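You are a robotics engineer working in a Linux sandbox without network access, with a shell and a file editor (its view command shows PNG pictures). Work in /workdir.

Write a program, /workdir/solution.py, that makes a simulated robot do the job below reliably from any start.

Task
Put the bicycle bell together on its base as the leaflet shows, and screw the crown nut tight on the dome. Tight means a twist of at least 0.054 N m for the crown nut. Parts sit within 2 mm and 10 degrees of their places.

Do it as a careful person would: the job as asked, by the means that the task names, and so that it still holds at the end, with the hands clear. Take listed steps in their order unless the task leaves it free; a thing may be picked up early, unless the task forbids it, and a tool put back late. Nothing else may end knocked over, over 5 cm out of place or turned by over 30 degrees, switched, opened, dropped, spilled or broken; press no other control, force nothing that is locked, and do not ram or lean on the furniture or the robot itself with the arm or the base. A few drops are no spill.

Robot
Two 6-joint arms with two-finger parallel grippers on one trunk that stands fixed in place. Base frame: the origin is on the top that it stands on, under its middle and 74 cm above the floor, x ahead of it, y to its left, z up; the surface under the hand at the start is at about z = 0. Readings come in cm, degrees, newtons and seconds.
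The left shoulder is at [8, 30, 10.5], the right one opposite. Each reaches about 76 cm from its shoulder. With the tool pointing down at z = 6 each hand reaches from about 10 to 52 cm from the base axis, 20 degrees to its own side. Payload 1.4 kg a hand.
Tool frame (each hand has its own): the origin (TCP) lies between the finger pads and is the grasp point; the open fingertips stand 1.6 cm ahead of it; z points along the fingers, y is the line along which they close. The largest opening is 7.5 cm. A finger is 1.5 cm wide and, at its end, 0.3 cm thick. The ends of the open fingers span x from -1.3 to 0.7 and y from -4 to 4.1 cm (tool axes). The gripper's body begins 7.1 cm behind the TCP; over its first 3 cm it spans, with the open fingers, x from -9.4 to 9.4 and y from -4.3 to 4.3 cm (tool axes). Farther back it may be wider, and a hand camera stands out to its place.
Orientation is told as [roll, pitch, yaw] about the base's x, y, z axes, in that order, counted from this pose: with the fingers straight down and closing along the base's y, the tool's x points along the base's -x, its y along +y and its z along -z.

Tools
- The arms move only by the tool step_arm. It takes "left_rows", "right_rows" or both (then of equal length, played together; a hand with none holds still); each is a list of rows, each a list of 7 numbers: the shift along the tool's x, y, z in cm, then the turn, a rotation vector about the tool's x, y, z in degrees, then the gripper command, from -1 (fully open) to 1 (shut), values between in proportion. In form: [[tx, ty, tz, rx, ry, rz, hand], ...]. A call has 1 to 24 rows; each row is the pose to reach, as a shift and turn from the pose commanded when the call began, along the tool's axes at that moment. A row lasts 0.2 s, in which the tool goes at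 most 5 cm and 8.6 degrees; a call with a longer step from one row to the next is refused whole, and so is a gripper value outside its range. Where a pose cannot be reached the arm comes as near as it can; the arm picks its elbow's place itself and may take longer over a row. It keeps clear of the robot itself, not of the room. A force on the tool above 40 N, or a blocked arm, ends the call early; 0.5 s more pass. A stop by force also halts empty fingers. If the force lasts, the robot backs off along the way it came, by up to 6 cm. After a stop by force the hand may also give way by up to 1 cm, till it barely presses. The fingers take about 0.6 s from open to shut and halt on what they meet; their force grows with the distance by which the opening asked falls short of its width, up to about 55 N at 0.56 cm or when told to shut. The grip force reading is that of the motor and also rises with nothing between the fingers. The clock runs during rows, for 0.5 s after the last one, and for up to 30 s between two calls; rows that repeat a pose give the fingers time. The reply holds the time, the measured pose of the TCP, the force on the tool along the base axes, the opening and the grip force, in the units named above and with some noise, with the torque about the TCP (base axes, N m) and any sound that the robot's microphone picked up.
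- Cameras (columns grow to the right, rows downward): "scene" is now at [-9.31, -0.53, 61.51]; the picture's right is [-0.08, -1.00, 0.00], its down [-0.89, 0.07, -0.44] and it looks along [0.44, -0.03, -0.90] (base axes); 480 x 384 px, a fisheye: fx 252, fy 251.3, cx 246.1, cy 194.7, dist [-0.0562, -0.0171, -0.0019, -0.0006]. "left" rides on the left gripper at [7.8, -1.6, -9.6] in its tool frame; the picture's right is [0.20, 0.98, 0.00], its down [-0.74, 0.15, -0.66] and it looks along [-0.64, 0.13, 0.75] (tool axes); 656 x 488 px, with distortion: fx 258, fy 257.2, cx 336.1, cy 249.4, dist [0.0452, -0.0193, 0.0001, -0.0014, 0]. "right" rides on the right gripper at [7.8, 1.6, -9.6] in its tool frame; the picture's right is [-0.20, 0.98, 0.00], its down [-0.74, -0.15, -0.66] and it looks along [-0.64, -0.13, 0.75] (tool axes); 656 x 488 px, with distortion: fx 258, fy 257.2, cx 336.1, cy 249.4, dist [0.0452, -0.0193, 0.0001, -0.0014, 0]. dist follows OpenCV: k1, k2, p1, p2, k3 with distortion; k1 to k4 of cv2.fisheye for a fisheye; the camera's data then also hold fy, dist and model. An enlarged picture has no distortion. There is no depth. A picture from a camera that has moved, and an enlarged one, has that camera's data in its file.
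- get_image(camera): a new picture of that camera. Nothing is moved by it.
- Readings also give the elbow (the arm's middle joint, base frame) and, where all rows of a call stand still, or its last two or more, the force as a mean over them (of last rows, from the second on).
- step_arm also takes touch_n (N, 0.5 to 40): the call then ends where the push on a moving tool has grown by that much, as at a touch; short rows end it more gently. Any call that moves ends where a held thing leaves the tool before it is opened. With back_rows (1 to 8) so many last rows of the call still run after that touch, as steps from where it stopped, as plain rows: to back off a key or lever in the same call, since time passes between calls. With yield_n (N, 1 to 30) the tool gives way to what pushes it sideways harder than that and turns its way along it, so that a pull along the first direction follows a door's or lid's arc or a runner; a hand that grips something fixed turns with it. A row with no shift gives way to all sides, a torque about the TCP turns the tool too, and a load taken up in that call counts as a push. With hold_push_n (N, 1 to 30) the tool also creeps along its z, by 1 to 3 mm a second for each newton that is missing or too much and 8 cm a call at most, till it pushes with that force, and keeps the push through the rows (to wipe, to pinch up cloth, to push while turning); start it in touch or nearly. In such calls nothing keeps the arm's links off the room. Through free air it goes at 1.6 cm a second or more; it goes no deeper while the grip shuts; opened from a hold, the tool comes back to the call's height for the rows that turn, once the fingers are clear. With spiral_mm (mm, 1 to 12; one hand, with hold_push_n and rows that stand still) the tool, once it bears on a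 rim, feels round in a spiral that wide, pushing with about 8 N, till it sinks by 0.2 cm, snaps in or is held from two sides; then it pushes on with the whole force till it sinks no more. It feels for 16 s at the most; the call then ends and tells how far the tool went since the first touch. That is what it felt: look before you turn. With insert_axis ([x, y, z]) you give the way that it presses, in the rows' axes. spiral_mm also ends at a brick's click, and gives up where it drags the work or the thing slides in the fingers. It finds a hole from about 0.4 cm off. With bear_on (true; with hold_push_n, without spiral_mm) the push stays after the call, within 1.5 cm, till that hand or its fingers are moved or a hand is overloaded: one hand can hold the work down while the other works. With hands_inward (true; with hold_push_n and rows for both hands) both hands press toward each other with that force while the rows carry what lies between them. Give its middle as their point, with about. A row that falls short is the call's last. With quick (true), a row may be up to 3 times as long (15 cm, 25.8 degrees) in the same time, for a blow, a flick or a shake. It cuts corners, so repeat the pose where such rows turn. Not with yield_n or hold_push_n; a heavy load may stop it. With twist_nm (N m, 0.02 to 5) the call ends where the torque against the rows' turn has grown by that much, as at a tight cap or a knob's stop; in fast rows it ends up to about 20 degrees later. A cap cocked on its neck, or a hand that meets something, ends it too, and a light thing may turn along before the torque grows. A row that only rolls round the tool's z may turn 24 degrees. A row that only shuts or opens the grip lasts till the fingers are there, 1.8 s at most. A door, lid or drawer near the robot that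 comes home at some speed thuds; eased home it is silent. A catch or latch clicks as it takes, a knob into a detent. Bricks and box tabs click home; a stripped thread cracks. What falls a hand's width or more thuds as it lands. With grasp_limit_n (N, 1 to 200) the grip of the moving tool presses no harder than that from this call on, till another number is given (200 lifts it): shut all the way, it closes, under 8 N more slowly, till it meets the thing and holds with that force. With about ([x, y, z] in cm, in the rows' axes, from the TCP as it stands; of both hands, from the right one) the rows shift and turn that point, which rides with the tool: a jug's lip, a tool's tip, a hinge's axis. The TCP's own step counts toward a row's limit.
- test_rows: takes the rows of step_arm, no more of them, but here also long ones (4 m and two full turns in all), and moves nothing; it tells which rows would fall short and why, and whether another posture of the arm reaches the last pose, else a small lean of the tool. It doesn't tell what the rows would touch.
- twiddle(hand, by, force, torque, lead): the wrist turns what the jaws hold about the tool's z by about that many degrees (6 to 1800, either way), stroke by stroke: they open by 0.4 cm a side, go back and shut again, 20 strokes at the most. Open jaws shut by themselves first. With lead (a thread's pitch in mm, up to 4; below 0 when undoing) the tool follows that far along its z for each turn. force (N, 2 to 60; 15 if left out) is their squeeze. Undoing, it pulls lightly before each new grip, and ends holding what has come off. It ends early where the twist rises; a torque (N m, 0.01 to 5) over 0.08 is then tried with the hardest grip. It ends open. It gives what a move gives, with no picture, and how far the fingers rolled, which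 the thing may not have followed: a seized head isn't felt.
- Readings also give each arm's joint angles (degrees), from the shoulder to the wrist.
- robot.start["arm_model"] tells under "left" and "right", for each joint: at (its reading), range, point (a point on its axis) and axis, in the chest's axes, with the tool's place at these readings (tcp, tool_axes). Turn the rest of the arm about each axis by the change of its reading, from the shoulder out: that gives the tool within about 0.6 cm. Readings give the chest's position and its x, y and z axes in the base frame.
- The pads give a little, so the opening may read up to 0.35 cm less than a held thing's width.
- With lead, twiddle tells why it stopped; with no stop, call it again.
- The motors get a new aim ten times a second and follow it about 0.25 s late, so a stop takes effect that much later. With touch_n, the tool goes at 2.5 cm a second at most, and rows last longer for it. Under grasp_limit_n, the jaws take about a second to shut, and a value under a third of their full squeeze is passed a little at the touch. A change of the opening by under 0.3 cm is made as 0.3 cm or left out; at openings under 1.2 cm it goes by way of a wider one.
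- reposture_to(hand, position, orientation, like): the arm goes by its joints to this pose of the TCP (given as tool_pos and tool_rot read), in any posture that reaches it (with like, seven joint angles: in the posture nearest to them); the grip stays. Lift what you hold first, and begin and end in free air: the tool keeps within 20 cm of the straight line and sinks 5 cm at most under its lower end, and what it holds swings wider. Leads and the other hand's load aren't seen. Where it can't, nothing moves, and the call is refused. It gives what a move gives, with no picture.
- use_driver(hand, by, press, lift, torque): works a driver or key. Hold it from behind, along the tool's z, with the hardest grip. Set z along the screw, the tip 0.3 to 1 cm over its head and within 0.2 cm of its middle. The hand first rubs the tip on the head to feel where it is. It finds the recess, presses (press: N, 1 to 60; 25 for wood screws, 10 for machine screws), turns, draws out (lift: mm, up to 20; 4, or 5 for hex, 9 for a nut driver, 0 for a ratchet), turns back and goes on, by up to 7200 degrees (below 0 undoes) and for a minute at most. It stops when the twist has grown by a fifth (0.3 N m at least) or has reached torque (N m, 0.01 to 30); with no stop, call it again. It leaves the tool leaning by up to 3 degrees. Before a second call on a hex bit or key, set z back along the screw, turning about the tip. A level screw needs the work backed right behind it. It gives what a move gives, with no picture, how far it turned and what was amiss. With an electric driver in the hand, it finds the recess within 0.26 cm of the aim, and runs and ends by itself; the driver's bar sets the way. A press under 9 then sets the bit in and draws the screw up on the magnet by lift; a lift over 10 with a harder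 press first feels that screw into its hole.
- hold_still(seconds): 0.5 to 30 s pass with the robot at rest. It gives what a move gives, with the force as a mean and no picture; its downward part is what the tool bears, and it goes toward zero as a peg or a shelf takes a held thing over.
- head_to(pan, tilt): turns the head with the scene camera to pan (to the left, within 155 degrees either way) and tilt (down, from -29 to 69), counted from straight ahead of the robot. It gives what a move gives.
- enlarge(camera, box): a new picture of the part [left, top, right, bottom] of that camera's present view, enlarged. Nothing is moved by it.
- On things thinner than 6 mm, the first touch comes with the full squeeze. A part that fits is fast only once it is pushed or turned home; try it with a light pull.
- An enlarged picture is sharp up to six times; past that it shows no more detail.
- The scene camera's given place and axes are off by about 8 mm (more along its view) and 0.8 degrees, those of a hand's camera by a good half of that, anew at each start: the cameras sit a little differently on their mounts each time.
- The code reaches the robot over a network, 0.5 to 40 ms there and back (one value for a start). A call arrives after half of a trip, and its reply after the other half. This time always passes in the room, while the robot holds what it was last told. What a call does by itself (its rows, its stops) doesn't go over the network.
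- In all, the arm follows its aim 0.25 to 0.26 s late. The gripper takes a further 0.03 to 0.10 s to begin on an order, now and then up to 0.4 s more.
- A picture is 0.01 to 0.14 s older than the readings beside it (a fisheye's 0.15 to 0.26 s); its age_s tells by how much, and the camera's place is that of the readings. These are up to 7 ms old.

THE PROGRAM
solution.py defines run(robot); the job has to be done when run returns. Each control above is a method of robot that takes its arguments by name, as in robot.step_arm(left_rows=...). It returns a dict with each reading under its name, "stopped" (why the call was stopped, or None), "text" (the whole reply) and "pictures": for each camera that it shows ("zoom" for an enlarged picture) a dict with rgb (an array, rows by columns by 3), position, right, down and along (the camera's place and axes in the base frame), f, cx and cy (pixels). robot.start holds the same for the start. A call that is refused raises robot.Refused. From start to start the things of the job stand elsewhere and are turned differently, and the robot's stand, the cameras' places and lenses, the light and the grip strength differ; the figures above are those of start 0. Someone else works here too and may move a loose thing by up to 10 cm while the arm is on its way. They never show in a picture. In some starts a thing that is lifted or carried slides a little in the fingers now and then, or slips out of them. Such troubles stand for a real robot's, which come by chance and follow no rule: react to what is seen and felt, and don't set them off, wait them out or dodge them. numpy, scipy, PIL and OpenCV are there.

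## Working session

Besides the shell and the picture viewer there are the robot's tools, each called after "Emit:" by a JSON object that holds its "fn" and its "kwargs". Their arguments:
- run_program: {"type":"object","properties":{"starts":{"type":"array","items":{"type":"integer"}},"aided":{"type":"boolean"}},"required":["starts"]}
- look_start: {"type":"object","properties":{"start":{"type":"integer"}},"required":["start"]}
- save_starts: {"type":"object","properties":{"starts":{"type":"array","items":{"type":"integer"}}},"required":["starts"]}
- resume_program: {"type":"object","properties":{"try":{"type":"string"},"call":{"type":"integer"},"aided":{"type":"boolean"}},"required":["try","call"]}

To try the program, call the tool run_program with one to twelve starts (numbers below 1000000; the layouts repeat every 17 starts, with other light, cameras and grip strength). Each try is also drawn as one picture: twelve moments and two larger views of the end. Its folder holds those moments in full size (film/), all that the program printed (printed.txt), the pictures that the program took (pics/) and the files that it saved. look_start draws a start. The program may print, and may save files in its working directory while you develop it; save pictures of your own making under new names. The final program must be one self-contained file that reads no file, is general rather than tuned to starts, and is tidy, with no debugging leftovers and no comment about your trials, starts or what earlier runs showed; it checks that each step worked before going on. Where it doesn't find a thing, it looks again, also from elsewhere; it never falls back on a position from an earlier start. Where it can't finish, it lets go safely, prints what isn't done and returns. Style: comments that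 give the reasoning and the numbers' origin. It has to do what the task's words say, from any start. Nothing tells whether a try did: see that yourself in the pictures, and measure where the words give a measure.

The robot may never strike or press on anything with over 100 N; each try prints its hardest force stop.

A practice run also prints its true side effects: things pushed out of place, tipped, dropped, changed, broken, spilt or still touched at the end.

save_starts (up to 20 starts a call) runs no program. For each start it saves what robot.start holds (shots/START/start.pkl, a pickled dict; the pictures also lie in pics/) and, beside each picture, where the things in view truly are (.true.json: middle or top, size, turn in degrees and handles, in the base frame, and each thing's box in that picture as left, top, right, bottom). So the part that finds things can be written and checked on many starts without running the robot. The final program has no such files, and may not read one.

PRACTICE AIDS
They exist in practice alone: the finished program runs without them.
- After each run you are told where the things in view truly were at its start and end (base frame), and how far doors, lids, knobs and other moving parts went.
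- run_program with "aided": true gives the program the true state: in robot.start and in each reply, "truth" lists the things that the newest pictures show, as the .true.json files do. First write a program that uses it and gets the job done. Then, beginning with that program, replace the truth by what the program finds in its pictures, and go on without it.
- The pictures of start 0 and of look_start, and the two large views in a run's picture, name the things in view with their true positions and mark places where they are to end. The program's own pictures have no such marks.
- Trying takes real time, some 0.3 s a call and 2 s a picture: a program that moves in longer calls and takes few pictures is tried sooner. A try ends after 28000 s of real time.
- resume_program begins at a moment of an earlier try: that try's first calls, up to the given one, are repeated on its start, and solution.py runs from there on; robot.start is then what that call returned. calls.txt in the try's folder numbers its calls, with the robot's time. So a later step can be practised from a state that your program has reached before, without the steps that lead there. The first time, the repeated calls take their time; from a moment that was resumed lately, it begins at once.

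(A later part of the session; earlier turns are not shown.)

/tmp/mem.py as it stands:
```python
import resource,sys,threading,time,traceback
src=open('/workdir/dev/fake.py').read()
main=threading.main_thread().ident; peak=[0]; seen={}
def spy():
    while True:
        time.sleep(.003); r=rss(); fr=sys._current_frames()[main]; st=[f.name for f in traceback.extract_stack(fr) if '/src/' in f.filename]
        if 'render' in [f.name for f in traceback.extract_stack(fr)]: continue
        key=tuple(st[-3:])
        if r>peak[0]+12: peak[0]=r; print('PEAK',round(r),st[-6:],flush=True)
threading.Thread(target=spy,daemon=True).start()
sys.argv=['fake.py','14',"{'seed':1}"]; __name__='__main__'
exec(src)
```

```bash
cd /workdir && sed -n 1,290p src/58_place.py
```

```text
# ----------------------------------------------------------------------------------------------
# Keeping track of where things are.
# ----------------------------------------------------------------------------------------------

# Furniture may stand beside the table, so nothing is sought further to the side than the parked arms reach.
ELBOW_ROOM = 47.0


def note(*words): pass


class Head:
    """The scene camera; `camera` is the best guess of its pose."""

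    def __init__(self, robot):
        self.robot, self.lens, self.camera, self.cast = robot, None, None, np.zeros(2)

    def turn(self, pan, tilt):
        self.robot.head_to(pan=pan, tilt=tilt)
        self.lens = self.robot.get_image(camera="scene")["pictures"]["scene"]
        self.camera = camera_pose(self.lens)

    def look(self, point, span):
        return enlarged(self.robot, "scene", self.lens, self.camera, self.cast, point, span)

    def overview(self):
        place, along = self.camera[:3, 3], self.camera[:3, 2]
        return self.look(place - along * place[2] / along[2], 32)


class Workplace:
    """The table as the cameras show it, and the hands' ways over it. All poses count from the base as first seen."""

    def __init__(self, robot):
        self.robot, self.room, self.parts, self.head = robot, Room(), kit(), Head(robot)
        self.arms = [Arm(robot, side) for side in ("left", "right")]
        self.bell, self.leaflet = None, None
        self.places, self.fitted = {}, []  # each part's last known pose; the parts that are in
        self.looks = {part: [] for part in self.parts}  # the directions from which each part has been inspected
        self.falls = {}  # where a part was when it left the fingers, until it has been found again

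    def other(self, arm):
        return self.arms[1 - self.arms.index(arm)]

    def set_bell(self, T):
        for part in self.fitted:
            self.set_place(part, T @ inv(self.bell) @ self.places[part])
        self.bell = self.room.bell = T
        dots = BASE.dots(0.12)
        self.room.clouds["base"] = apply(T, np.r_[dots[dots[:, 2] > -0.3], thinned(dots, 0.4)])

    def set_board(self, T):
        self.room.board = level(*T[:2, 3], -TABLE_TOP, yaw_of(T))
        pegs = BOARD.dots(0.25)
        rim = np.concatenate([np.linspace(a, b, 200) for a, b in zip(CORNERS, np.roll(CORNERS, 1, 0))])
        self.room.clouds["board"] = apply(self.room.board, np.r_[pegs[pegs[:, 2] > BOARD_TOP + 0.1], at_height(rim, BOARD_TOP)])

    def set_place(self, part, T):
        self.places[part] = T
        self.room.clouds[part.name] = apply(T, part.dots)

    def claim(self, part, T):
        """Notes a part that has been seen from close by; another that was taken to be there is somewhere else."""
        for other in self.kin(part):
            if other in self.places and norm((self.places[other] - T)[:2, 3]) < 1.2:
                self.forget(other)
        self.set_place(part, T)

    def forget(self, part):
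        self.places.pop(part, None)
        self.room.clouds.pop(part.name, None)

    def in_cup(self, point):
        x, y, z = apply(inv(self.bell), point)
        return np.hypot(x, y) < 4.5 and z > -1.0

    def kin(self, part):
        """The parts still to go in that are of this one's colour, and so may be mistaken for it; itself among them."""
        return [other for other in self.parts if other.colour is part.colour and other not in self.fitted or other is part]

    def loose_screens(self, near, without, reach=8.0):
        """The fingers, and the parts near a place, but for those named."""
        solid = fingers(self.arms[0].width).at(self.arms[0].tool) + fingers(self.arms[1].width).at(self.arms[1].tool)
        for part, T in self.places.items():
            if part not in without and norm(T[:3, 3] - near) < reach:
                solid += part.solid.at(T)
        return solid

    def screens(self, near, *without):
        """What may hide a part at that place from a hand's camera."""
        solid = self.loose_screens(near, without) + BASE.at(self.bell)
        return solid if self.room.floor(near) else solid + SLAB.at(self.room.board)

    def all_screens(self, *without):
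        solid = self.loose_screens(self.bell[:3, 3], without, np.inf) + BASE.at(self.bell)
        return solid if self.leaflet is None else solid + LEAFLET.at(self.leaflet)

    def landmark(self, broad):
        """What the cameras go by, in the base's frame: the base and, if `broad`, also the board, the lever and the dome."""
        solid = BASE + BOARD.at(inv(self.bell) @ self.room.board) if broad else BASE
        for part in self.fitted:
            shape = part.solid.at(inv(self.bell) @ self.places[part])
            solid += shape if broad and part in (self.parts[0], self.parts[-2]) else shape.mute()
        return solid

    def arm_screens(self):
        return self.arms[0].solid() + self.arms[1].solid()

    # ---- moving about

    def travel(self, arm, goal, load=None):
        """Takes the first free way that the robot, which knows its own body best, has nothing against."""
        self.room.clouds["other arm"] = self.other(arm).solid().dots(1.5)
        try:
            ways = islice(free_ways(self.room, arm, goal, load), 5)
            way = next((way for way in ways if not arm.shortfall(arm.path(way))), None)
        finally:
            del self.room.clouds["other arm"]
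        if way is None:
            raise NoWay(f"the {arm.side} hand has no free way")
        arm.trail += [arm.angles, *way[:-1]]
        arm.swing(arm.path(way))

    def park(self, arm):
        """Draws the hand back to beside its shoulder, where it hides nothing from the head."""
        home = arm.chain.inverse(hand_pose((24, 40 * arm.outward, 14)))[0]
        while np.abs(arm.angles - home).max() > 3:
            try:
                self.travel(arm, home)
                break
            except NoWay:
                # The way by which it came was free, so it goes back a stretch of that.
                aims = arm.trail and arm.path([arm.trail.pop()])
                note("RETRACE", arm.side, len(aims))
                if not aims or arm.shortfall(aims):
                    raise
                arm.swing(aims)
        arm.trail.clear()

    def viewpoints(self, arm, targets, offsets, screens, shunned):
        """Postures from which the hand's camera sees the targets, as (merit, joint angles, direction of view).

        The targets' middle is at one of the offsets in the tool's axes; the shunned directions count less.
        """
        point = targets.mean(0)
        tools = np.array([hand_pose(point, yaw, pitch) @ pose(np.negative(spot))
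                          for spot, pitch, yaw in product(offsets, (-8, -22, -36), range(-180, 180, 15))])
        tools = tools[angle_between(point - (tools @ arm.mount)[:, :3, 3], -UP) < 78]
        angles = arm.angles_for(tools)
        tools, angles = (values[arm.leeway(angles) > 2.5] for values in (tools, angles))
        if not len(tools):
            return []
        gaps = self.room.clearance(arm, angles)
        gaps[np.abs(arm.chain.forward(angles)[1][..., 1]).max(1) > ELBOW_ROOM + 2] = 0
        found = []
        for camera, posture, gap in zip((tools @ arm.mount)[gaps > 1.5], angles[gaps > 1.5], gaps[gaps > 1.5]):
            ray = point - camera[:3, 3]
            novelty = min([60.0] + [angle_between(ray, other) for other in shunned])
            merit = 3 * in_sight(camera, targets, screens).mean() + 0.1 * min(gap, 4) + 0.015 * novelty - 0.04 * norm(ray)
            # Steep views show most; the hand should look in from its own side, and not move further than it must.
            merit += -0.01 * angle_between(ray, -UP) - 0.3 * arm.outward * unit(ray)[1] - 0.002 * norm(posture - arm.angles)
            found.append((merit, posture, ray))
        return found

    def go_and_look(self, options):
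        """Takes up the best of the viewpoints, given as (merit, joint angles, direction, arm), that has a free way."""
        for _, posture, ray, arm in sorted(options, key=lambda option: -option[0])[:6]:
            try:
                arm.opening = 7.5
                self.travel(arm, posture)
                return arm, ray
            except NoWay:
                continue
        raise NoWay("no hand finds a place to look from")

    # ---- the base, and what the arms learn from it

    def find_base(self):
        """The base's pose as the head sees it, and the picture; its blue plinth is about 8 cm across."""
        wide, screens, best = self.head.overview(), self.arm_screens(), Fit(None)
        for _, pixel in patches(wide, BLUE, 8.0, screens)[:8]:
            x, y, _ = wide.ground(pixel, 3.0)
            # The base bears out some 3/4 of its edges; the leaflet's drawings of it, up to 1/2.
            picture = self.head.look((x, y, 3.0), 14) if best.support < 0.68 else None
            if picture is not None:
                guesses = [level(x, y, -TABLE_TOP, yaw) for yaw in range(-90, 91, 10)]
                fit = search([picture], BASE, guesses, flat(5), (2, 2, 1, 0.8, 0.8, 5), screens, rough=True)[0]
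                note("find base", "", fit, guesses[9], [picture], BASE, screens)
                fit.pictures, best = [picture], max(best, fit, key=lambda fit: fit.support)
        if best.support < 0.58:
            raise Trouble("the bell's base isn't to be seen")
        return best.T, best.pictures[0]

    def find_origin(self):
        """Where the head sees the foot of its own mast. The camera's errors put that up to 3 cm from the origin."""
        picture = self.head.look(4 * UP, 9)
        fit = search([picture], MAST, [np.eye(4)], flat(4), (2, 2, 0.7, 0.01, 0.01, 0.01))[0] if picture else Fit(None)
        note("origin", fit.support, picture and fit.T[:3, 3])
        return fit.T[:3, 3] * (1, 1, 0) if fit.support > 0.6 else np.zeros(3)

    def find_kit(self):
        """Finds base, board and leaflet. Base and board stand level on the table, which corrects the camera's pose."""
        base, close = self.find_base()
        wide, screens = self.head.overview(), self.arm_screens() + BASE.at(base)
        guesses = [base @ level(0, 0, 0, yaw) for yaw in range(-30, 31, 5)]
        board = search([wide], BOARD, guesses, flat(8), (2, 2, 0.3, 0.3, 0.3, 3), screens)[0]
        if board.support < 0.55:
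            raise Trouble("the board isn't to be seen")
        both = refine([close, wide], BASE + BOARD.at(inv(base) @ board.T), base, (2, 2, 1, 0.8, 0.8, 1))
        note("board", board.support, both, base, [wide], BOARD, screens)
        bell = level(*both.T[:2, 3], -TABLE_TOP, yaw_of(both.T))
        self.head.camera = bell @ inv(both.T) @ self.head.camera
        origin = self.find_origin()
        self.set_bell(shifted(bell, -origin))
        wide.camera = close.camera = self.head.camera = shifted(self.head.camera, -origin)
        self.set_board(refine([close, wide], BOARD, self.bell @ inv(base) @ board.T, (1, 1, 1, 1, 1, 2), screens).T)
        self.head.cast = colour_cast(close, self.room.board)

        # The leaflet stands somewhere behind the board and about faces the robot.
        guesses = [level(self.bell[0, 3] + 20, self.bell[1, 3], 0, yaw) for yaw in range(-30, 31, 4)]
        guesses = [shifted(T, (dx, dy, 0)) for T in guesses for dx in (-6, 6) for dy in (-10, 10)]
        fit = search([wide], LEAFLET, guesses, np.diag((6, 10, 0))[:2], (3, 3, 0.2, 0.3, 1, 3), screens, tries=6)[0]
        note("leaflet", "", fit, guesses[0], [wide], LEAFLET, screens)
        if fit.support < 0.65:
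            raise Trouble("the leaflet, which the hands must keep clear of, isn't to be seen")
        self.leaflet = fit.T
        self.room.clouds["leaflet"] = apply(fit.T, LEAFLET.dots(1.0))

    def find_fingers(self, arm):
        """Learns where the camera sits on the hand, from the fingers in its picture."""
        arm.open_to(4.9)
        tool = arm.tool
        picture = arm.look(apply(tool, 0.6 * UP), 3.6)
        axes = picture.camera[:3, :3].T
        guesses = [shifted(tool, axes[2] * depth) for depth in (0, -0.6, 0.6, -1.2, 1.2)]
        fit = search([picture], fingers(arm.width), guesses, 1.5 * axes[:2], (0.5, 0.5, 0.5, 0.4, 0.15, 0.4))[0]
        note("fingers", arm.side, fit, tool, [picture], fingers(arm.width), None)
        if fit.support > 0.55:
            arm.mount = inv(fit.T) @ picture.camera
        return fit.support > 0.55

    def sight(self, arm, height=0.5, span=3.6, unsure=False, broad=False):
        """A picture of the base whose camera is placed by the base in it; the arm learns from it."""
        picture = arm.look(apply(self.bell, height * UP), span)
        landmark, screens, fit = self.landmark(False), self.loose_screens(self.bell[:3, 3], self.fitted), Fit(self.bell)
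        if broad:
            # The dome leaves too few of the base's edges to search by, so the arm has to be near the truth already.
            self.orient(arm)
            picture.camera, landmark = arm.tool @ arm.mount, self.landmark(True)
            fit = refine([picture], landmark, self.bell, (0.2, 0.2, 0.2, 0.4, 0.4, 0.4), screens, reaches=(12, 6, 3))
            if fit.support < 0.7:
                # Turning the nut makes the base creep round on the board by a few degrees.
                fit = fit.unless(refine([picture], self.landmark(False), fit.T, (0.3, 0.3, 0.2, 0.4, 0.4, 2), screens,
                                        reaches=(20, 12, 6, 3)))
        elif not unsure:
            fit = search([picture], landmark, [self.bell], flat(0.5), (0.3, 0.3, 0.3, 0.5, 0.5, 0.5), screens, tries=1)[0]
        if fit.support < 0.65:
            # Readings may be 6 degrees off at first, which makes 4 cm; once learnt, the joints' play leaves 1.5 cm.
            guesses = [self.bell @ level(0, 0, z, yaw) for yaw in ((0, -5, 5) if unsure else (0,)) for z in (0, -1, 1)]
            wider = search([picture], landmark, guesses, flat(4.0 if unsure else 1.5), (2, 2, 2, 6, 6, 6), screens)[0]
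            fit = fit.unless(refine([picture], landmark, wider.T, (2, 2, 2, 6, 6, 6), screens, reaches=(5, 3)))
        note("base", arm.side, fit, self.bell, [picture], landmark, screens, arm)
        if fit.support < 0.58:
            raise Trouble(f"the {arm.side} camera doesn't find the base where it was")
        arm.learn(self.bell, fit)
        picture.camera = self.bell @ inv(fit.T) @ picture.camera
        return picture

    def orient(self, arm):
        """Lets the arm learn from whatever its camera sees of board and base, wherever it is."""
        picture, T = arm.wide_view(), pose(apply(arm.tool, TIP * UP))
        landmark = (self.landmark(True).at(self.bell) + LEAFLET.at(self.leaflet).mute()).at(inv(T))
        screens = self.loose_screens(T[:3, 3], self.fitted, np.inf) + PALM.at(arm.tool) + self.other(arm).solid()
        fit = refine([picture], landmark, T, (0.3, 0.3, 0.3, 0.6, 0.6, 0.6), screens, reaches=(10, 5, 3), count=300)
        miss = offset(T, fit.T)
        note("orient", arm.side, fit, T)
        # The arm is seldom off by half as much as this; a fit that is has taken one edge for another.
        if fit.support > 0.7 and fit.count > 80 and norm(miss[:3]) < 0.6 and norm(miss[3:]) < 1.4:
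            # The board's edges are a little rounded, which limits what they can tell.
            fit.covariance += np.diag(np.square([0.02, 0.02, 0.02, 0.06, 0.06, 0.06]))
            arm.learn(T, fit)

    def calibrate(self, arm):
        """Looks at the base from several sides, which shows what the arm's readings get wrong."""
        views = []
        for x, y, z, yaw, pitch in ((-4, 12, 17, -45, -20), (-9, 4, 16, 0, -15), (0, 10, 16, -90, -15), (-4, 5, 14, -30, -5),
                                    (-6, 8, 17, -20, -20), (-2, 14, 15, -70, -15)):
            T = hand_pose(self.bell[:3, 3] * (1, 1, 0) + (x, arm.outward * y, z), arm.outward * yaw, pitch)
```

```bash
cd /workdir && sed -n 290,564p src/58_place.py
```

```text
            T = hand_pose(self.bell[:3, 3] * (1, 1, 0) + (x, arm.outward * y, z), arm.outward * yaw, pitch)
            try:
                posture = within_reach(arm, T)
                if self.room.clearance(arm, posture[None])[0] < 1.0:
                    continue
                self.travel(arm, posture)
                arm.cast = colour_cast(self.sight(arm, -1.0, 7.0, unsure=True), self.room.board)
                views.append(arm.wide_view())
            except Trouble:
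                continue
            if len(views) == 4:
                break
        if len(views) < 2:
            raise Trouble(f"the {arm.side} camera doesn't find the base")
        # The hand's camera tells more finely than the head's where the board lies.
        screens = self.all_screens() + fingers(arm.width).at(arm.tool)
        self.set_board(refine(views, BOARD, self.room.board, (0.1, 0.1, 0.001, 0.001, 0.001, 0.3), screens, reaches=(5, 3)).T)
        self.park(arm)

    def survey(self):
        for pan, tilt in ((0, 55), (20, 50), (-20, 50), (0, 45)):
            try:
                self.head.turn(pan, tilt)
                self.find_kit()
                break
            except Trouble as trouble:
                print(f"With the head at {pan}, {tilt}: {trouble}.")
        else:
            raise Trouble("the kit isn't to be seen")
        for arm in self.arms:
            self.park(arm)
        self.review()
        for arm in self.arms:
            # Dark fingers show badly against a shadow, but well against the board.
            for T in (None, hand_pose(self.bell[:3, 3] * (1, 1, 0) + (-6, arm.outward * 12, 17))):
                if T is not None:
                    self.travel(arm, within_reach(arm, T))
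                if self.find_fingers(arm):
                    break
            else:
                raise Trouble(f"the {arm.side} camera doesn't find its fingers")
            arm.opening = 7.5
            self.calibrate(arm)

    def check_base(self):
        """Follows the base if it has been moved."""
        picture, screens = self.head.look(self.bell[:3, 3] - 3 * UP, 10), self.loose_screens(self.bell[:3, 3], ())
        fit = search([picture], BASE, [self.bell], flat(1.0), (1, 1, 0.01, 0.01, 0.01, 3), screens, tries=1)[0]
        note("check base", "", fit, self.bell)
        try:
            T = fit.T if fit.support > 0.55 else self.find_base()[0]
        except Trouble:
            return  # A dome that has dropped onto the post hides it; the hands' cameras will tell.
        # The head tells the base's place to 0.3 cm and 0.3 degrees.
        if norm(T[:2, 3] - self.bell[:2, 3]) > 0.5 or abs(yaw_of(T) - yaw_of(self.bell)) > 0.9:
            self.set_bell(level(*T[:2, 3], -TABLE_TOP, yaw_of(T)))
            for arm in self.arms:
                arm.doubt(0.5, 1.5)
                self.calibrate(arm)

    # ---- the parts

    def tiles(self, columns):
        """Pictures from the head, each of some 20 cm of the table within the hands' reach."""
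        pictures = (self.head.look((x, self.bell[1, 3] + y, 0), 10) for x in (10, 26, 44) for y in columns)
        return [picture for picture in pictures if picture is not None]

    def candidates(self, part, pictures, screens, most=6):
        """Grounded fits of the part at the clearest patches of its colour; the likeliest comes first."""
        spots = [(clearness, picture, pixel) for picture in pictures
                 for clearness, pixel in patches(picture, part.colour, part.girth, screens) if picture.inside(pixel, 12)]
        points = [self.places[other][:3, 3] for other in self.kin(part) if other in self.places and other is not part]
        fits = []
        for clearness, picture, pixel in sorted(spots, key=lambda spot: -spot[0]):
            point = picture.ground(pixel, self.room.floor(picture.ground(pixel, 0.5)) + 0.5) - 0.5 * UP
            # The robot's own feet are no parts, and nothing can be taken from behind the leaflet.
            taken = min(norm(point[:2]) - 5.7, *(norm((point - arm.chain.points[0])[:2]) - 6.5 for arm in self.arms))
            depth, aside, _ = apply(inv(self.leaflet), point)
            beyond = abs(point[1]) > ELBOW_ROOM or depth > (2 if abs(aside) < 21 else 12)
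            if taken < 0 or beyond or any(norm((point - other)[:2]) < 1.2 for other in points):
                continue
            points.append(point)
            fit, eye = identify(picture, part, point, 0.3 * part.size + 0.3, screens)[0], picture.camera[:3, 3]
            # From 1 cm nearer, so that a part on a peg isn't taken to lie behind the peg.
            fit.T = self.room.grounded(part, shifted(fit.T, unit(eye - point)), eye)
            # From the head, edges tell little about the smallest parts; their patches have a clearness of 0.2 and more.
            fit.score = fit.score * np.clip(clearness / 0.2, 0, 1) ** 2 + 0.5 * clearness
            fit.pictures = [picture]
            fits.append(fit)
            if len(fits) == most:
                break
        return sorted(fits, key=lambda fit: -fit.score)

    def review(self):
        """With both hands drawn back, checks that things are where they were, and looks for those that aren't."""
        for arm in self.arms:
            self.park(arm)
        self.check_base()
        tiles, arms = self.tiles((-21, 0, 21)), self.arm_screens()
        # The spring is the least plain, so it comes last, when the others are known.
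        for part in sorted(self.parts, key=lambda part: part.colour is BLACK):
            if part in self.fitted:
                continue
            screens, least = self.all_screens(part) + arms, 0.3
            if part in self.places:
                T = self.places[part]
                if self.in_cup(T[:3, 3]) or in_sight(self.head.camera, apply(T, part.dots[::9]), screens).mean() < 0.6:
                    continue
                tile = min(tiles, key=lambda tile: norm(tile.pixels(T[:3, 3]) - (tile.width / 2, tile.height / 2)))
                fit = search([tile], part.solid, [T], flat(1.0), (0.6, 0.6, 0.3, 2, 2, 3), screens, tries=2)[0]
                least = max(least, judge(tile, part, fit, screens).score + 0.25)
                note("still", part.name, round(fit.score, 2))
                if fit.score > 0.45:
                    continue
            for fit in self.candidates(part, tiles, screens)[:1]:
                note("scan", f"{part.name} {fit.score:.2f}", fit, self.bell, fit.pictures, part.solid, screens)
                if fit.score > least:
                    self.set_place(part, fit.T)

    def look_at(self, part, point, radius):
        """Brings the hand that sees the place best to look at it; gives that hand."""
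        targets = point + at_height(np.r_[circle(radius, n=10), circle(radius / 2, n=6)], 0.3)
        screens, shunned = self.all_screens(*self.kin(part)) + SLAB.at(self.room.board), self.looks[part][-4:]
        offsets = [(1.5, 0, depth) for depth in (7, 11, 15) if depth > 1.5 * radius]
        options = [(*option, arm) for arm in self.arms for option in self.viewpoints(arm, targets, offsets, screens, shunned)]
        if options:
            self.park(self.other(max(options, key=lambda option: option[0])[3]))
        arm, ray = self.go_and_look(options)
        self.looks[part].append(ray)
        self.orient(arm)
        return arm

    def inspect(self, part, point, radius):
        """A close look for the part within `radius` of a point on the floor. Gives the likeliest fit."""
        try:
            arm = self.look_at(part, point, part.size / 2 + radius / 3)
        except NoWay:
            return Fit(self.bell)
        picture = arm.look(point + 0.5 * UP, 0.6 * part.size + radius)
        screens, eye = self.screens(point, *self.kin(part)), picture.camera[:3, 3]
        fit = scrutinise(picture, part, point, radius, screens, self.room)
        note("inspect", f"{part.name} {fit.score:.2f} t{tilt_of(fit.T):.0f}", fit, level(*point), [picture], part.solid, screens)
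        # A ring's edges fit the nut's knurling fairly well, so the other kind of part has its say.
        for rival in [other for other in self.kin(part) if other.size != part.size][-1:]:
            claim = scrutinise(picture, rival, point, radius, screens, self.room)
            note("rival", f"{rival.name} {claim.score:.2f} t{tilt_of(claim.T):.0f}", claim, level(*point))
            same = angle_between(apply(claim.T, rival.middle) - eye, apply(fit.T, part.middle) - eye) < 3.5
            if claim.score > max(fit.score, FOUND):
                self.claim(rival, self.room.grounded(rival, claim.T, eye))
                fit.score *= not same
        if fit.score < FOUND or not self.in_cup(apply(fit.T, part.middle)):
            fit.T = self.room.grounded(part, fit.T, eye)
            return fit
        # In the cup it may lie on anything, so the other hand's camera has to tell its height.
        self.stand_by(self.other(arm), apply(fit.T, part.dots[::9]), arm.tool, part)
        both = self.watch(arm, part, fit.T, 1.0, 8.0)
        fit.T = both.T if both.support > 0.5 else fit.T
        return fit

    def leads(self, part):
        """Places where the part may be, with their radius: the likeliest first, then further and further afield."""
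        def under(T):
            middle = apply(T, part.middle)
            return np.r_[middle[:2], apply(T, part.dots)[:, 2].min()], 1.5

        cup, fall = (apply(self.bell, 0.5 * UP), 2.8), self.falls.pop(part, None)
        # The cup comes first: a ring that has dropped onto its pin must not get its twin put on top of it.
        if fall is not None and self.in_cup(fall):
            yield cup
        if part in self.places:
            yield under(self.places[part])
            self.forget(part)
        if fall is not None and not self.in_cup(fall):
            yield np.r_[fall[:2], self.room.floor(fall)], 4.0
        # It may have been taken for another of its colour.
        yield from [under(self.places[other]) for other in self.kin(part) if other in self.places]
        for arm in self.arms:
            self.park(arm)
        screens = self.all_screens(part) + self.arm_screens()
        fits = self.candidates(part, self.tiles((-42, -21, 0, 21, 42)), screens, 10)
        likely = sum(fit.score > 0.3 for fit in fits[:3])
        yield from (under(fit.T) for fit in fits[:likely])
        # The head doesn't see well into the cup, nor behind the base.
        yield from [cup] * 2
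        yield from ((apply(self.bell, (7, y, BOARD_TOP)), 4.0) for y in (3, -3))
        yield from (under(fit.T) for fit in fits[likely:6] if fit.score > 0.15)
        yield from ((apply(self.bell, (x, 0, PLINTH[2])), 4.0) for x in (-2.5, 2.5))
        for x, y in product((4, -10, -22), (12, -12, 28, -28)):
            point = self.bell[:3, 3] * (1, 1, 0) + (x, y, 0)
            try:
                arm = self.look_at(part, point, 8.0)
            except NoWay:
                continue
            fits = self.candidates(part, [arm.look(point, 11)], self.all_screens(part))
            yield from (under(fit.T) for fit in fits[:2] if fit.score > 0.3)

    def revisit(self, part):
        """Brings both hands to look at a part where it was last seen, at the base. Gives the nearer hand and the fit."""
        T = self.places[part]
        arm = self.look_at(part, apply(T, part.middle), max(part.size / 2, 1.5))
        self.stand_by(self.other(arm), apply(T, part.dots[::9]), arm.tool, part)
        return arm, self.watch(arm, part, T, 0.35, 8.0)

    def locate(self, part):
        # In the cup, other parts may hide too much of it for a search from scratch.
        if part in self.places and self.in_cup(self.places[part][:3, 3]):
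            with suppress(NoWay):
                fit = self.revisit(part)[1]
                if fit.support > 0.68 and fit.count > 150:
                    self.claim(part, fit.T)
                    return fit.T
        for point, radius in self.leads(part):
            fit = self.inspect(part, point, radius)
            middle = apply(fit.T, part.middle)
            if 0.2 < fit.score < FOUND + 0.1 or fit.score > FOUND and radius > 3:
                # A faint or distant sighting is followed up from another side.
                again = self.inspect(part, np.r_[middle[:2], apply(fit.T, part.dots)[:, 2].min()], 1.5)
                fit = again if again.score > fit.score - 0.2 else fit
            if fit.score > FOUND:
                self.claim(part, fit.T)
                return fit.T
        raise Lost(f"the {part.name} isn't to be found")

    # ---- seeing a part at the base with both hands' cameras

    def stand_by(self, arm, targets, tool, part):
        """Brings a hand to where its camera sees the targets from the side.

        The other hand works at about that pose, or up to 4 cm above it, and rolls as far as the part asks.
        """
        worker, roll = self.other(arm), 220.0 if part is self.parts[-1] else 50.0 if part.round else 20.0
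        postures = np.array([within_reach(worker, shifted(tool, height * UP)) for height in (0, 4)]).repeat(7, 0)
        postures[:, -1] = np.clip(postures[:, -1] + roll * np.tile(np.linspace(-1, 1, 7), 2), *(0.95 * worker.chain.limits[-1]))
        taken = np.concatenate([worker.solid(posture).dots(2.0) for posture in (worker.angles, *postures)])
        taken = thinned(taken, 1.5)
        screens = self.screens(self.bell[:3, 3], part) + fingers(worker.width).at(tool)
        shunned = [targets.mean(0) - (tool @ worker.mount)[:3, 3]]

        def apart(posture):
            hand = hand_gap(apply(inv(arm.poses_at(posture)[0]), taken), 0.0, 7.5)
            return min(hand.min(), link_gaps(arm, posture, taken)[0])

        # At these places in the tool's axes the targets show between the open fingers, from 30 to 45 cm.
        offsets = [(-16, 0, 9), (-20, 0, 9), (-19, 0, 13), (-23, 0, 15), (-27, 0, 17), (-30, 0, 15)]
        options = self.viewpoints(arm, targets, offsets, screens, shunned)
        gaps, least = [apart(posture) for _, posture, _ in options], 0.0
        # The arms' shapes are known to about 3 cm, so the robot is asked, too, whether they would meet.
        for _ in range(3):
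            self.go_and_look([(merit + 0.15 * min(gap, 5), *rest, arm) for (merit, *rest), gap in zip(options, gaps) if gap > least])
            note("stand by", arm.side, apart(arm.angles), norm(targets.mean(0) - (arm.tool @ arm.mount)[:3, 3]))
            if "other arm" not in worker.shortfall(list(worker.chain.forward(postures)[0])):
                return
            least = apart(arm.angles) + 2.5
            if least > max(gaps):
                return

    def both_sights(self, arm, part, T):
        height = np.clip(apply(inv(self.bell) @ T, part.middle)[2], 0.5, 2.2)
        broad = part in self.parts[-2:]  # The dome hides the cup.
        return [self.sight(hand, height, 5.1 if broad else 3.6, broad=broad) for hand in (arm, self.other(arm))]

    def watch(self, arm, part, T, radius, lean=0.0, pictures=None):
        """Fits a part at the base that lies within `radius` and about `lean` degrees of pose T."""
        self.set_place(part, T)
        pictures = pictures or self.both_sights(arm, part, T)
        screens = self.screens(T[:3, 3], part)
        turns = [np.zeros(3)] + [axis * angle for axis in np.r_[np.eye(3), -np.eye(3)]
                                 for angle in np.arange(lean, 0, -max(7.0, lean / 8))]
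        guesses = [swung(T, apply(T, part.middle), turn @ arm.tool[:3, :3].T) for turn in turns]
        give = 2.0 + lean / 30
        fit = search(pictures, part.solid, guesses, np.eye(3) * radius, (0.2, 0.2, 0.2, give, give, give), screens,
                     tries=min(len(turns) + 2, 8))[0]
        fit.T, fit.pictures = part.like(fit.T, T), pictures
        note("watch", part.name, fit, T, pictures, part.solid, screens)
        return fit
```

```bash
cd /workdir && (OMP_NUM_THREADS=1 timeout 560 python3 /tmp/mem.py > /tmp/mem_out.txt 2>&1 &) ; OMP_NUM_THREADS=1 timeout 560 python3 dev/fake.py 11 "{'seed':1}" 2>&1 | tail -25; sleep 20; tail -20 /tmp/mem_out.txt
```

```text
The crown nut is tight: the wrist felt 0.13 N m.
The bell is put together.
11 seated [0, 1, 2, 3, 4, 5, 6, 7, 8] calls 598 time 209 touch [(('right', 'floor', 53), -0.31)]
PEAK 47 []
PEAK 63 ['<module>']
PEAK 76 ['<module>']
PEAK 88 []
PEAK 107 ['bearer', 'floor', 'apply']
PEAK 120 ['bearer']
PEAK 136 ['bearer', 'floor', 'apply']
PEAK 152 ['bearer', 'floor', 'apply']
PEAK 165 ['bearer']
PEAK 177 ['bearer', 'apply']
PEAK 190 ['candidates', 'identify', 'search', '<genexpr>', 'sweep', 'edge_maps']
PEAK 204 ['candidates', 'identify', 'search', '<genexpr>', 'sweep', 'edge_maps']
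PEAK 217 ['candidates', 'identify', 'search', '<genexpr>', 'sweep', 'edge_maps']
PEAK 232 ['rate_grips', 'rate_tools', '<genexpr>', 'gaps', 'hand_gap', 'outside']
PEAK 246 ['rate_grips', 'rate_tools', '<genexpr>', 'gaps', 'hand_gap', 'outside']
PEAK 259 ['rate_grips', 'rate_tools', '<genexpr>', 'gaps', 'hand_gap', 'outside']
PEAK 275 ['rate_grips', 'rate_tools', '<genexpr>', 'gaps', 'hand_gap', 'outside']
The crown nut is tight: the wrist felt 0.13 N m.
The bell is put together.
14 seated [0, 1, 2, 3, 4, 5, 6, 7, 8] calls 603 time 227 touch []
```

```bash
cd /workdir && cat src/40_arm.py && cat dev/x3.py
```

```text
# ----------------------------------------------------------------------------------------------
# The arms: their kinematics, what their readings get wrong, and their moves.
# ----------------------------------------------------------------------------------------------

class Trouble(Exception):
    """A step didn't work out."""


class NoWay(Trouble):
    """A hand can't get somewhere, and hasn't tried."""


class Stuck(Trouble):
    """A part can't be taken as it lies."""


class Lost(Trouble):
    """A part is nowhere to be seen."""


class Chain:
    """An arm's joints as robot.start gives them. Its methods work on many poses at once."""

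    def __init__(self, start, side):
        model, chest = start["arm_model"][side], pose(start["chest position"], np.transpose(start["chest axes"]))
        self.used = used = norm(model["axis"], axis=1) > 0.5
        self.rest, self.limits = np.array(model["at"])[used], np.array(model["range"])[used]
        self.points = apply(chest, np.array(model["point"])[used])
        self.axes = unit(np.array(model["axis"])[used] @ chest[:3, :3].T)
        self.tool = chest @ pose(model["tcp"], Rotation.from_matrix(np.transpose(model["tool_axes"])).as_matrix())
        self.crosses = np.cross(np.eye(3), self.axes[:, None])

    def forward(self, angles):
        """The tool's poses, and a point on each joint's axis and that axis."""
        turns = np.radians(np.atleast_2d(angles) - self.rest)[..., None, None]
        spins = np.eye(3) + np.sin(turns) * self.crosses + (1 - np.cos(turns)) * (self.crosses @ self.crosses)
        T, points, axes = np.tile(np.eye(4), (len(turns), 1, 1)), [], []
        for spin, point, axis in zip(spins.swapaxes(0, 1), self.points, self.axes):
            points.append(T[:, :3, :3] @ point + T[:, :3, 3])
            axes.append(T[:, :3, :3] @ axis)
            T[:, :3, :3] = T[:, :3, :3] @ spin
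            T[:, :3, 3] = points[-1] - T[:, :3, :3] @ point
        return T @ self.tool, np.stack(points, 1), np.stack(axes, 1)

    def guess(self, poses):
        """The first and the last joint are nearly upright, so they follow the bearing and the yaw."""
        angles = np.tile(self.rest, (len(poses), 1))
        swing = np.degrees(np.arctan2(*(poses[:, :2, 3] - self.points[0, :2]).T[::-1]))
        angles[:, 0] += swing * np.sign(self.axes[0, 2])
        angles[:, -1] += wrap(yaw_of(poses @ inv(self.tool)) - swing) * np.sign(self.axes[-1, 2])
        return angles

    def inverse(self, poses, near=None):
        """Joint angles in the posture of the start, by Newton's method; NaN where there are none."""
        poses = np.reshape(poses, (-1, 4, 4))
        angles, busy = self.guess(poses) if near is None else near.copy(), np.arange(len(poses))
        for _ in range(25):
            T, points, axes = self.forward(angles[busy])
            turn = Rotation.from_matrix(poses[busy, :3, :3] @ T[:, :3, :3].swapaxes(1, 2)).as_rotvec()
            miss = np.c_[poses[busy, :3, 3] - T[:, :3, 3], 10 * turn]
            J = np.concatenate([np.cross(axes, T[:, None, :3, 3] - points), 10 * axes], 2)
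            step = np.linalg.solve(J @ J.swapaxes(1, 2) + 1e-3 * np.eye(6), J @ miss[..., None])[..., 0]
            angles[busy] += np.degrees(step * 0.4 / np.maximum(np.abs(step).max(1, keepdims=True), 0.4))
            busy = busy[norm(miss, axis=1) > 1e-2]
            if not len(busy):
                break
        angles[busy] = np.nan
        return self.rest + wrap(angles - self.rest)

    def leeway(self, angles):
        """The degrees that the tightest joint has left."""
        return np.nan_to_num(np.minimum(angles - self.limits[:, 0], self.limits[:, 1] - angles).min(-1), nan=-99)


class Arm:
    """One arm. Poses given to it and told by it are true ones, unless they are called readings or aims.

    The readings' errors are learnt by a Kalman filter from every sight of the bell's base. Its state
    holds an offset for each joint, a shift and turn of the whole arm, one of the hand, and the play
    of the joints, which is forgotten as the arm moves. With their spreads as below, that tells the
    hand's place to about 0.5 mm and 0.15 degrees.
    """

    SPREAD = np.array([0.5, 0.5, 0.7, 3.0, 1.5, 2.0, 2.0, 1.5, 0.3, 0.8, 0.6, 2.0,
                       0.1, 0.1, 0.2, 0.4, 0.4, 0.4, 0.06, 0.06, 0.04, 0.15, 0.15, 0.15])
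    PLAY = slice(18, 24)

    def __init__(self, robot, side):
        self.robot, self.side, self.chain = robot, side, Chain(robot.start, side)
        self.state, self.covariance = np.zeros(24), np.diag(self.SPREAD ** 2)
        self.lens, self.cast = robot.start["pictures"][side], np.zeros(2)
        self.outward = np.sign(self.chain.points[0, 1])
        self.angles, self.trail = None, []  # the trail holds the postures by which the arm has left its home
        self.read(robot.start)
        self.aim, self.opening = self.reading, 7.5
        self.mount = inv(self.reading) @ camera_pose(self.lens)

    def read(self, reply):
        turn = Rotation.from_euler("xyz", reply[self.side + "_tool_rot"], degrees=True).as_matrix()
        self.reading = pose(reply[self.side + "_tool_pos"], turn @ FINGERS_DOWN)
        self.width, self.force = reply[self.side + "_gripper_width"], np.array(reply[self.side + "_ft_force"])
        self.twist = -self.reading[:3, 2] @ reply[self.side + "_ft_torque"]
        # The pose is told more finely than the joints' angles are.
        coarse = np.array([reply[self.side + "_joint angles"]], float)[:, self.chain.used]
        before, self.angles = self.angles, self.chain.inverse(self.reading, coarse)[0]
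        if before is not None:
            kept = np.ones(24)
            kept[self.PLAY] = np.exp(-norm(self.angles - before) / 8.0)
            self.state *= kept
            self.covariance = self.covariance * np.outer(kept, kept) + np.diag(self.SPREAD ** 2 * (1 - kept ** 2))

    def ends(self, state):
        """The errors of the whole arm and of the hand, as poses."""
        shoulder = self.chain.points[0]
        return (pose(shoulder + state[6:9] + state[18:21], state[9:12]) @ pose(-shoulder),
                pose(state[12:15], state[15:18] + state[21:24]))

    def poses_at(self, angles, state=None):
        state = self.state if state is None else state
        whole, hand = self.ends(state)
        return whole @ self.chain.forward(angles + state[:6])[0] @ hand

    def angles_for(self, poses):
        whole, hand = self.ends(self.state)
        return self.chain.inverse(inv(whole) @ np.array(poses) @ inv(hand)) - self.state[:6]

    def leeway(self, angles):
        """The degrees that the tightest joint has left: its motor, and its link, which is known 1 degree less well."""
        leeway = self.chain.leeway(angles)
        k = np.nonzero(leeway > 0)[0]
        if len(k):
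            links = self.chain.inverse(self.poses_at(angles[k]), angles[k])
            leeway[k] = np.minimum(leeway[k], self.chain.leeway(links) - 1.0)
        return leeway

    @property
    def tool(self):
        return self.poses_at(self.angles)[0]

    def solid(self, angles=None):
        """The hand and, roughly, the links."""
        angles = self.angles if angles is None else angles
        joints = self.chain.forward(angles)[1][0]
        solid = (fingers(self.width) + block(*BODY[0]) + block(*BODY[1])).at(self.poses_at(angles)[0])
        for start, end in zip(joints[:4], joints[1:5]):
            solid += tube(start, end, ARM_RADIUS)
        return solid.mute()

    def doubt(self, shift, yaw):
        """Allows for the base, which poses are counted from, to have moved on the table by about that much."""
        self.covariance[[6, 7, 11], [6, 7, 11]] += np.square([shift, shift, yaw])

    def learn(self, T, fit):
        """Takes in that a thing whose pose is T seemed to be at fit.T."""
        seen = inv(self.tool) @ fit.T
        for _ in range(2):
            def miss(state):
                return offset(T, self.poses_at(self.angles, state)[0] @ seen)
            H = np.stack([miss(self.state + step) - miss(self.state) for step in np.eye(24) * 0.01], 1) / 0.01
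            gain = self.covariance @ H.T @ inv(H @ self.covariance @ H.T + 2 * fit.covariance)
            self.state = self.state - gain @ miss(self.state)
            self.covariance = self.covariance - gain @ H @ self.covariance

    def look(self, point, span):
        picture = enlarged(self.robot, self.side, self.lens, self.tool @ self.mount, self.cast, point, span)
        if picture is None:
            raise Trouble(f"{np.round(point)} is out of the {self.side} camera's view")
        return picture

    def wide_view(self):
        data = self.robot.enlarge(camera=self.side, box=[0, 0, *self.lens["rgb"].shape[1::-1]])["pictures"]["zoom"]
        return Picture(data, self.tool @ self.mount, self.cast)

    def aim_for(self, T):
        aim = self.chain.forward(self.angles_for(T))[0][0]
        if np.isnan(aim).any():
            raise NoWay(f"the {self.side} hand can't reach {np.round(T[:3, 3], 1)}")
        return aim

    def send(self, control, aims, **options):
        """Hands aims to one of the robot's controls, as rows."""
        grip, rows, turn = float(np.clip(1 - self.opening / 3.75, -1, 1)), [], np.zeros(3)
        for aim in aims:
            way = offset(self.aim, aim)
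            # Past 180 degrees the turn has to go on growing, or the robot takes it the other way round.
            turn = min(way[3:], way[3:] - 360 * unit(way[3:]), key=lambda option: norm(option - turn))
            rows.append([*map(float, way[:3]), *map(float, turn), grip])
        try:
            return control(**{self.side + "_rows": rows}, **options)
        except self.robot.Refused as refusal:
            raise Trouble(f"a move was refused: {refusal}") from None

    def shortfall(self, aims):
        """The robot's own word on why the arm wouldn't get through the aims; empty if it would."""
        text = self.send(self.robot.test_rows, aims[::-(len(aims) // 24 + 1)][::-1])["text"]
        note("oracle", text)
        return text if "fall short" in text else ""

    def play(self, aims, opening=None, exact=True, **options):
        """Sends the motors through the aims, one a row. Unless `exact`, the robot may trim those that it can't reach."""
        self.opening = self.opening if opening is None else opening
        for first in range(0, len(aims), 24):
            reply = self.send(self.robot.step_arm, aims[first:first + 24], **options)
            self.read(reply)
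            self.aim = aims[first:first + 24][-1]
            if reply["stopped"] or exact and "out of reach" in reply["text"]:
                note("stopped", reply["text"])
                self.aim = self.reading
                raise Trouble(f"the {self.side} hand stopped short ({reply['stopped'] or 'out of reach'})")

    def path(self, corners, pace=3.0):
        """Aims that lead straight, in joint angles, from corner to corner, by about `pace` cm a row at the most."""
        aims, here = [], self.chain.inverse(self.aim, self.angles[None])[0]
        for corner in corners:
            fine = self.chain.forward(np.linspace(here, corner, 9))[0]
            steps = np.array([offset(a, b) for a, b in zip(fine, fine[1:])])
            # A row may go 5 cm and 8.6 degrees; 2 degrees count as 1 cm.
            rows = int(8 * max(norm(steps[:, :3], axis=1).max(), norm(steps[:, 3:], axis=1).max() / 2) / pace) + 1
            aims += list(self.chain.forward(np.linspace(here, corner, rows + 1)[1:])[0])
            here = corner
        return aims + aims[-1:]

    def swing(self, aims):
        """A move through free air, where the hand comes to rest within 0.2 cm and 0.8 degrees of its aim.

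        If it is a little further off, the robot has trimmed the aim; if it is much further, it has met something.
        """
        self.play(aims, exact=False)
        lag = offset(self.reading, self.aim)
        note("lag", lag)
        if norm(lag[:3]) > 2.0:
            self.aim = self.reading
            raise Trouble(f"the {self.side} hand was held up on its way")
        self.aim = self.reading @ pose(np.clip(lag[:3], -0.2, 0.2), np.clip(lag[3:], -0.8, 0.8))

    def glide(self, aim, pace=2.0):
        """A short move to an aim, straight in the room."""
        way = offset(self.aim, aim)
        rows = int(max(norm(way[:3]), norm(way[3:]) / 2) / pace) + 1
        self.play([self.aim @ pose(way[:3] * k / rows, way[3:] * k / rows) for k in range(1, rows + 1)] + [aim])

    def nudge(self, shift, turn=(0, 0, 0), pivot=None, pace=2.0):
        """Moves the hand by so much, along and about the room's axes.

        The hand's lag behind its aim is kept, as friction needs it, but no more of it than makes about
        6 N: the arm gives 1 mm for 2 N downward and for 0.7 N sideways.
        """
        tool, lag = self.tool, self.aim[:3, 3] - self.reading[:3, 3]
        goal = shifted(swung(tool, tool[:3, 3] if pivot is None else pivot, turn), shift)
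        aim = self.aim_for(goal) @ inv(self.reading) @ self.aim
        self.glide(shifted(aim, np.clip(lag, (-0.6, -0.6, -0.3), (0.6, 0.6, 1.5)) - lag), pace)

    def settle(self, T, point, tolerance=0.03, pace=2.0):
        """Moves until the tool's `point` is where pose T has it; friction leaves each move about 1 mm off."""
        for attempt in range(6):
            here = apply(self.tool, point)
            miss, turn = apply(T, point) - here, rotvec(T[:3, :3] @ self.tool[:3, :3].T)
            if norm(miss) < tolerance and norm(turn) < 0.6:
                break
            self.nudge(miss * (1.0 if attempt == 0 else 0.7), turn * (norm(turn) > 0.4), here, pace)

    @property
    def pressing(self):
        """Whether something holds the hand above its aim; friction alone does so by up to about 0.2 cm."""
        return self.reading[2, 3] - self.aim[2, 3] > 0.22 and self.force[2] > 2.5

    def ease(self):
        """Takes the load off fingertips that bear on something. Else one of them sticks, and shutting moves the hand."""
        if self.pressing:
            self.glide(shifted(self.reading, 0.14 * UP))

    def open_to(self, opening):
        self.play([self.aim] * 3, min(opening, 7.5))

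    def grasp(self, force):
        """Shuts the fingers, and waits until they have come to rest."""
        for _ in range(4):
            before = self.width
            self.play([self.aim] * 3, 0.0, grasp_limit_n=force)
            if abs(self.width - before) < 0.1:
                break
import pickle,time
np.set_printoptions(precision=2,suppress=True,linewidth=200)
LOGF=open('log.txt','w'); NN=[0]; SIGHTS=open('sights.pkl','wb'); TRAIL=[]
def log(*a): print(*a,file=LOGF,flush=True)
def bgr(pic,gamma=.7): return np.clip((pic.rgb/255)**gamma*255,0,255).astype(np.uint8)[:,:,::-1].copy()
def rpy_of(T): return Rotation.from_matrix(T[:3,:3]@FINGERS_DOWN).as_euler('xyz',degrees=True).round(0)
_read=Arm.read
def _read2(self,reply):
    _read(self,reply); TRAIL.append((self.side,self.angles.copy(),reply.get('time_s',0)))
    if 'sound' in reply['text']: log('SOUND',[l for l in reply['text'].split('\n') if 'sound' in l])
Arm.read=_read2
def note(*w):
    if len(w)>2 and isinstance(w[2],Fit):
        f=w[2]; NN[0]+=1; log(f'#{NN[0]} t{TRAIL[-1][2]:.0f} c{time.process_time():.0f}',w[0],w[1],f'sup {f.support:.2f} n {f.count}',offset(w[3],f.T))
        if len(w)>7:
            a=w[7]; pickle.dump((a.side,a.angles,a.tool,f.T,w[3],f.covariance,f.support,TRAIL[:]),SIGHTS); SIGHTS.flush(); del TRAIL[:-1]
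        if len(w)>4 and (w[0]!='base' or f.support<.6) and not (w[0]=='watch' and f.support>.7 and NN[0]%4):
            for k,pic in enumerate(w[4]):
                im=bgr(pic); P=visible_edges(pic,w[5],f.T,w[6],250)[2]
                for u in np.round(pic.pixels(apply(f.T,P))).astype(int): im[u[1],u[0]]=(0,255,0)
                cv2.imwrite(f'n{NN[0]:03d}_{k}.jpg',im,[1,90])
            pickle.dump(([(p.camera,p.f,p.centre,p.cast) for p in w[4]],w[1],f.T,w[3]),open(f'n{NN[0]:03d}.pkl','wb'))
    elif w[0]=='PLAN':
        h=w[2]; log('PLAN',w[1],h.arm.side,f'm{h.merit:.2f} sl{w[3]} pl{h.play:.2f} as{h.aside:.2f}',h.start[:3,3],f't{tilt_of(h.start):.0f}',rpy_of(h.start@inv(h.held)),'TURN' if h.goal is None else rpy_of(h.goal@inv(h.held)),apply(inv(h.held),(0.06,0,TIP)))
    elif w[0]=='stopped': log('stopped',[l for l in w[1].split('\n') if not l.startswith(('left_','right_','chest','head'))])
    elif w[0]=='oracle':
        if 'fall short' in w[1]: log('oracle',w[1].replace('\n','; ')[:400])
    elif w[0]=='lag':
        if norm(w[1][:3])>.4 or norm(w[1][3:])>1.5: log(*w)
    elif w[0]=='ribs': pass
    else: log(*w)
def truth(robot,name): return ([t for t in robot.start['truth'] if t['name']==name]+[None])[0]
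```

```bash
cd /workdir && ls runs/032_start237 | head -20; ls runs/032_start237/pics | head -8; ls runs/032_start237/pics | wc -l; head -c 1500 runs/032_start237/calls.txt; cat runs/032_start237/pics/$(ls runs/032_start237/pics | grep json | sed -n 10p); du -sh runs/032_start237; df -h /workdir | tail -1
```

```text
calls.txt
film
film.png
log.txt
n001.pkl
n001_0.jpg
n002.pkl
n002_0.jpg
n003.pkl
n003_0.jpg
n004.pkl
n004_0.jpg
n006.pkl
n006_0.jpg
n007.pkl
n007_0.jpg
n008.pkl
n008_0.jpg
n009.pkl
n009_0.jpg
000_left.json
000_left.png
000_right.json
000_right.png
000_scene.json
000_scene.png
002_scene.json
002_scene.png
822
1 2.6 s head_to
2 2.6 s get_image
3 2.7 s enlarge
4 2.8 s enlarge
5 3.0 s enlarge
6 3.3 s enlarge
7 3.5 s enlarge
8 4.2 s test_rows
9 6.3 s step_arm
10 6.3 s test_rows
11 8.1 s step_arm
12 8.1 s enlarge
13 8.2 s enlarge
14 8.3 s enlarge
15 8.3 s enlarge
16 8.3 s enlarge
17 8.4 s enlarge
18 8.4 s enlarge
19 8.5 s enlarge
20 8.5 s enlarge
21 8.6 s enlarge
22 34.5 s step_arm
23 34.5 s enlarge
24 34.7 s test_rows
25 37.4 s step_arm
26 37.5 s enlarge
27 37.7 s enlarge
28 37.8 s test_rows
29 40.1 s step_arm
30 40.2 s enlarge
31 40.4 s enlarge
32 40.5 s test_rows
33 44.5 s step_arm
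34 44.5 s enlarge
35 44.8 s enlarge
36 44.8 s test_rows
37 47.8 s step_arm
38 47.8 s enlarge
39 48.1 s enlarge
40 48.3 s test_rows
41 51.8 s step_arm
42 53.2 s step_arm
43 53.2 s enlarge
44 53.4 s test_rows
45 56.7 s step_arm
46 56.8 s enlarge
47 57.0 s enlarge
48 57.1 s test_rows
49 59.6 s step_arm
50 59.7 s enlarge
51 59.9 s enlarge
52 60.0 s test_rows
53 64.0 s step_arm
54 64.0 s enlarge
55 64.3 s enlarge
56 64.3 s test_rows
57 67.3 s step_arm
58 67.3 s enlarge
59 67.6 s enlarge
60 67.8 s test_rows
61 71.9 s step_arm
62 72.0 s enlarge
63 72.1 s enlarge
64 72.1 s enlarge
65 72.2 s enlarge
66 72.2 s enlarge
67 72.2 s enlarge
68 72.3 s enlarge
69 72.3 s enlarge
70 72.4 s enlarge
71 72.4 s enlarge
72 74.5 s test_rows
73 78.4 s step_arm
74 78.4 s enlarge
75 78.5 s enlarge
76 84.4 s step_arm
77 84.4 s test_rows
78 88.4 s step_arm
79 88.4 s test_rows
80 88.5 s enlarge
81 88.6 s enlarge
82 89.7 s step_arm
83 8{"position": [-8.19, -0.0, 62.59], "right": [-0.0003, -1.0, 0.0], "down": [-0.8197, 0.0003, -0.5727], "along": [0.5727, -0.0002, -0.8197], "f": 1199.6, "cx": 297.0, "cy": 76.3, "age_s": 0.21}170M	runs/032_start237
/dev/vda        252G   13G   69G  16% /
```

```bash
cd /workdir && (OMP_NUM_THREADS=1 timeout 560 python3 dev/fake.py 13 "{'seed':2,'slips':{3:[-1]}}" > /tmp/f13.txt 2>&1 &) ; OMP_NUM_THREADS=1 timeout 560 python3 dev/fake.py 4 "{'seed':3,'slips':{5:[-1],8:[-1]}}" 2>&1 | tail -25; sleep 30; tail -20 /tmp/f13.txt
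```

```text
Still running in the background as job /tmp/bash_jobs.1000/e80e5eb7b6db (pid 16040).
```

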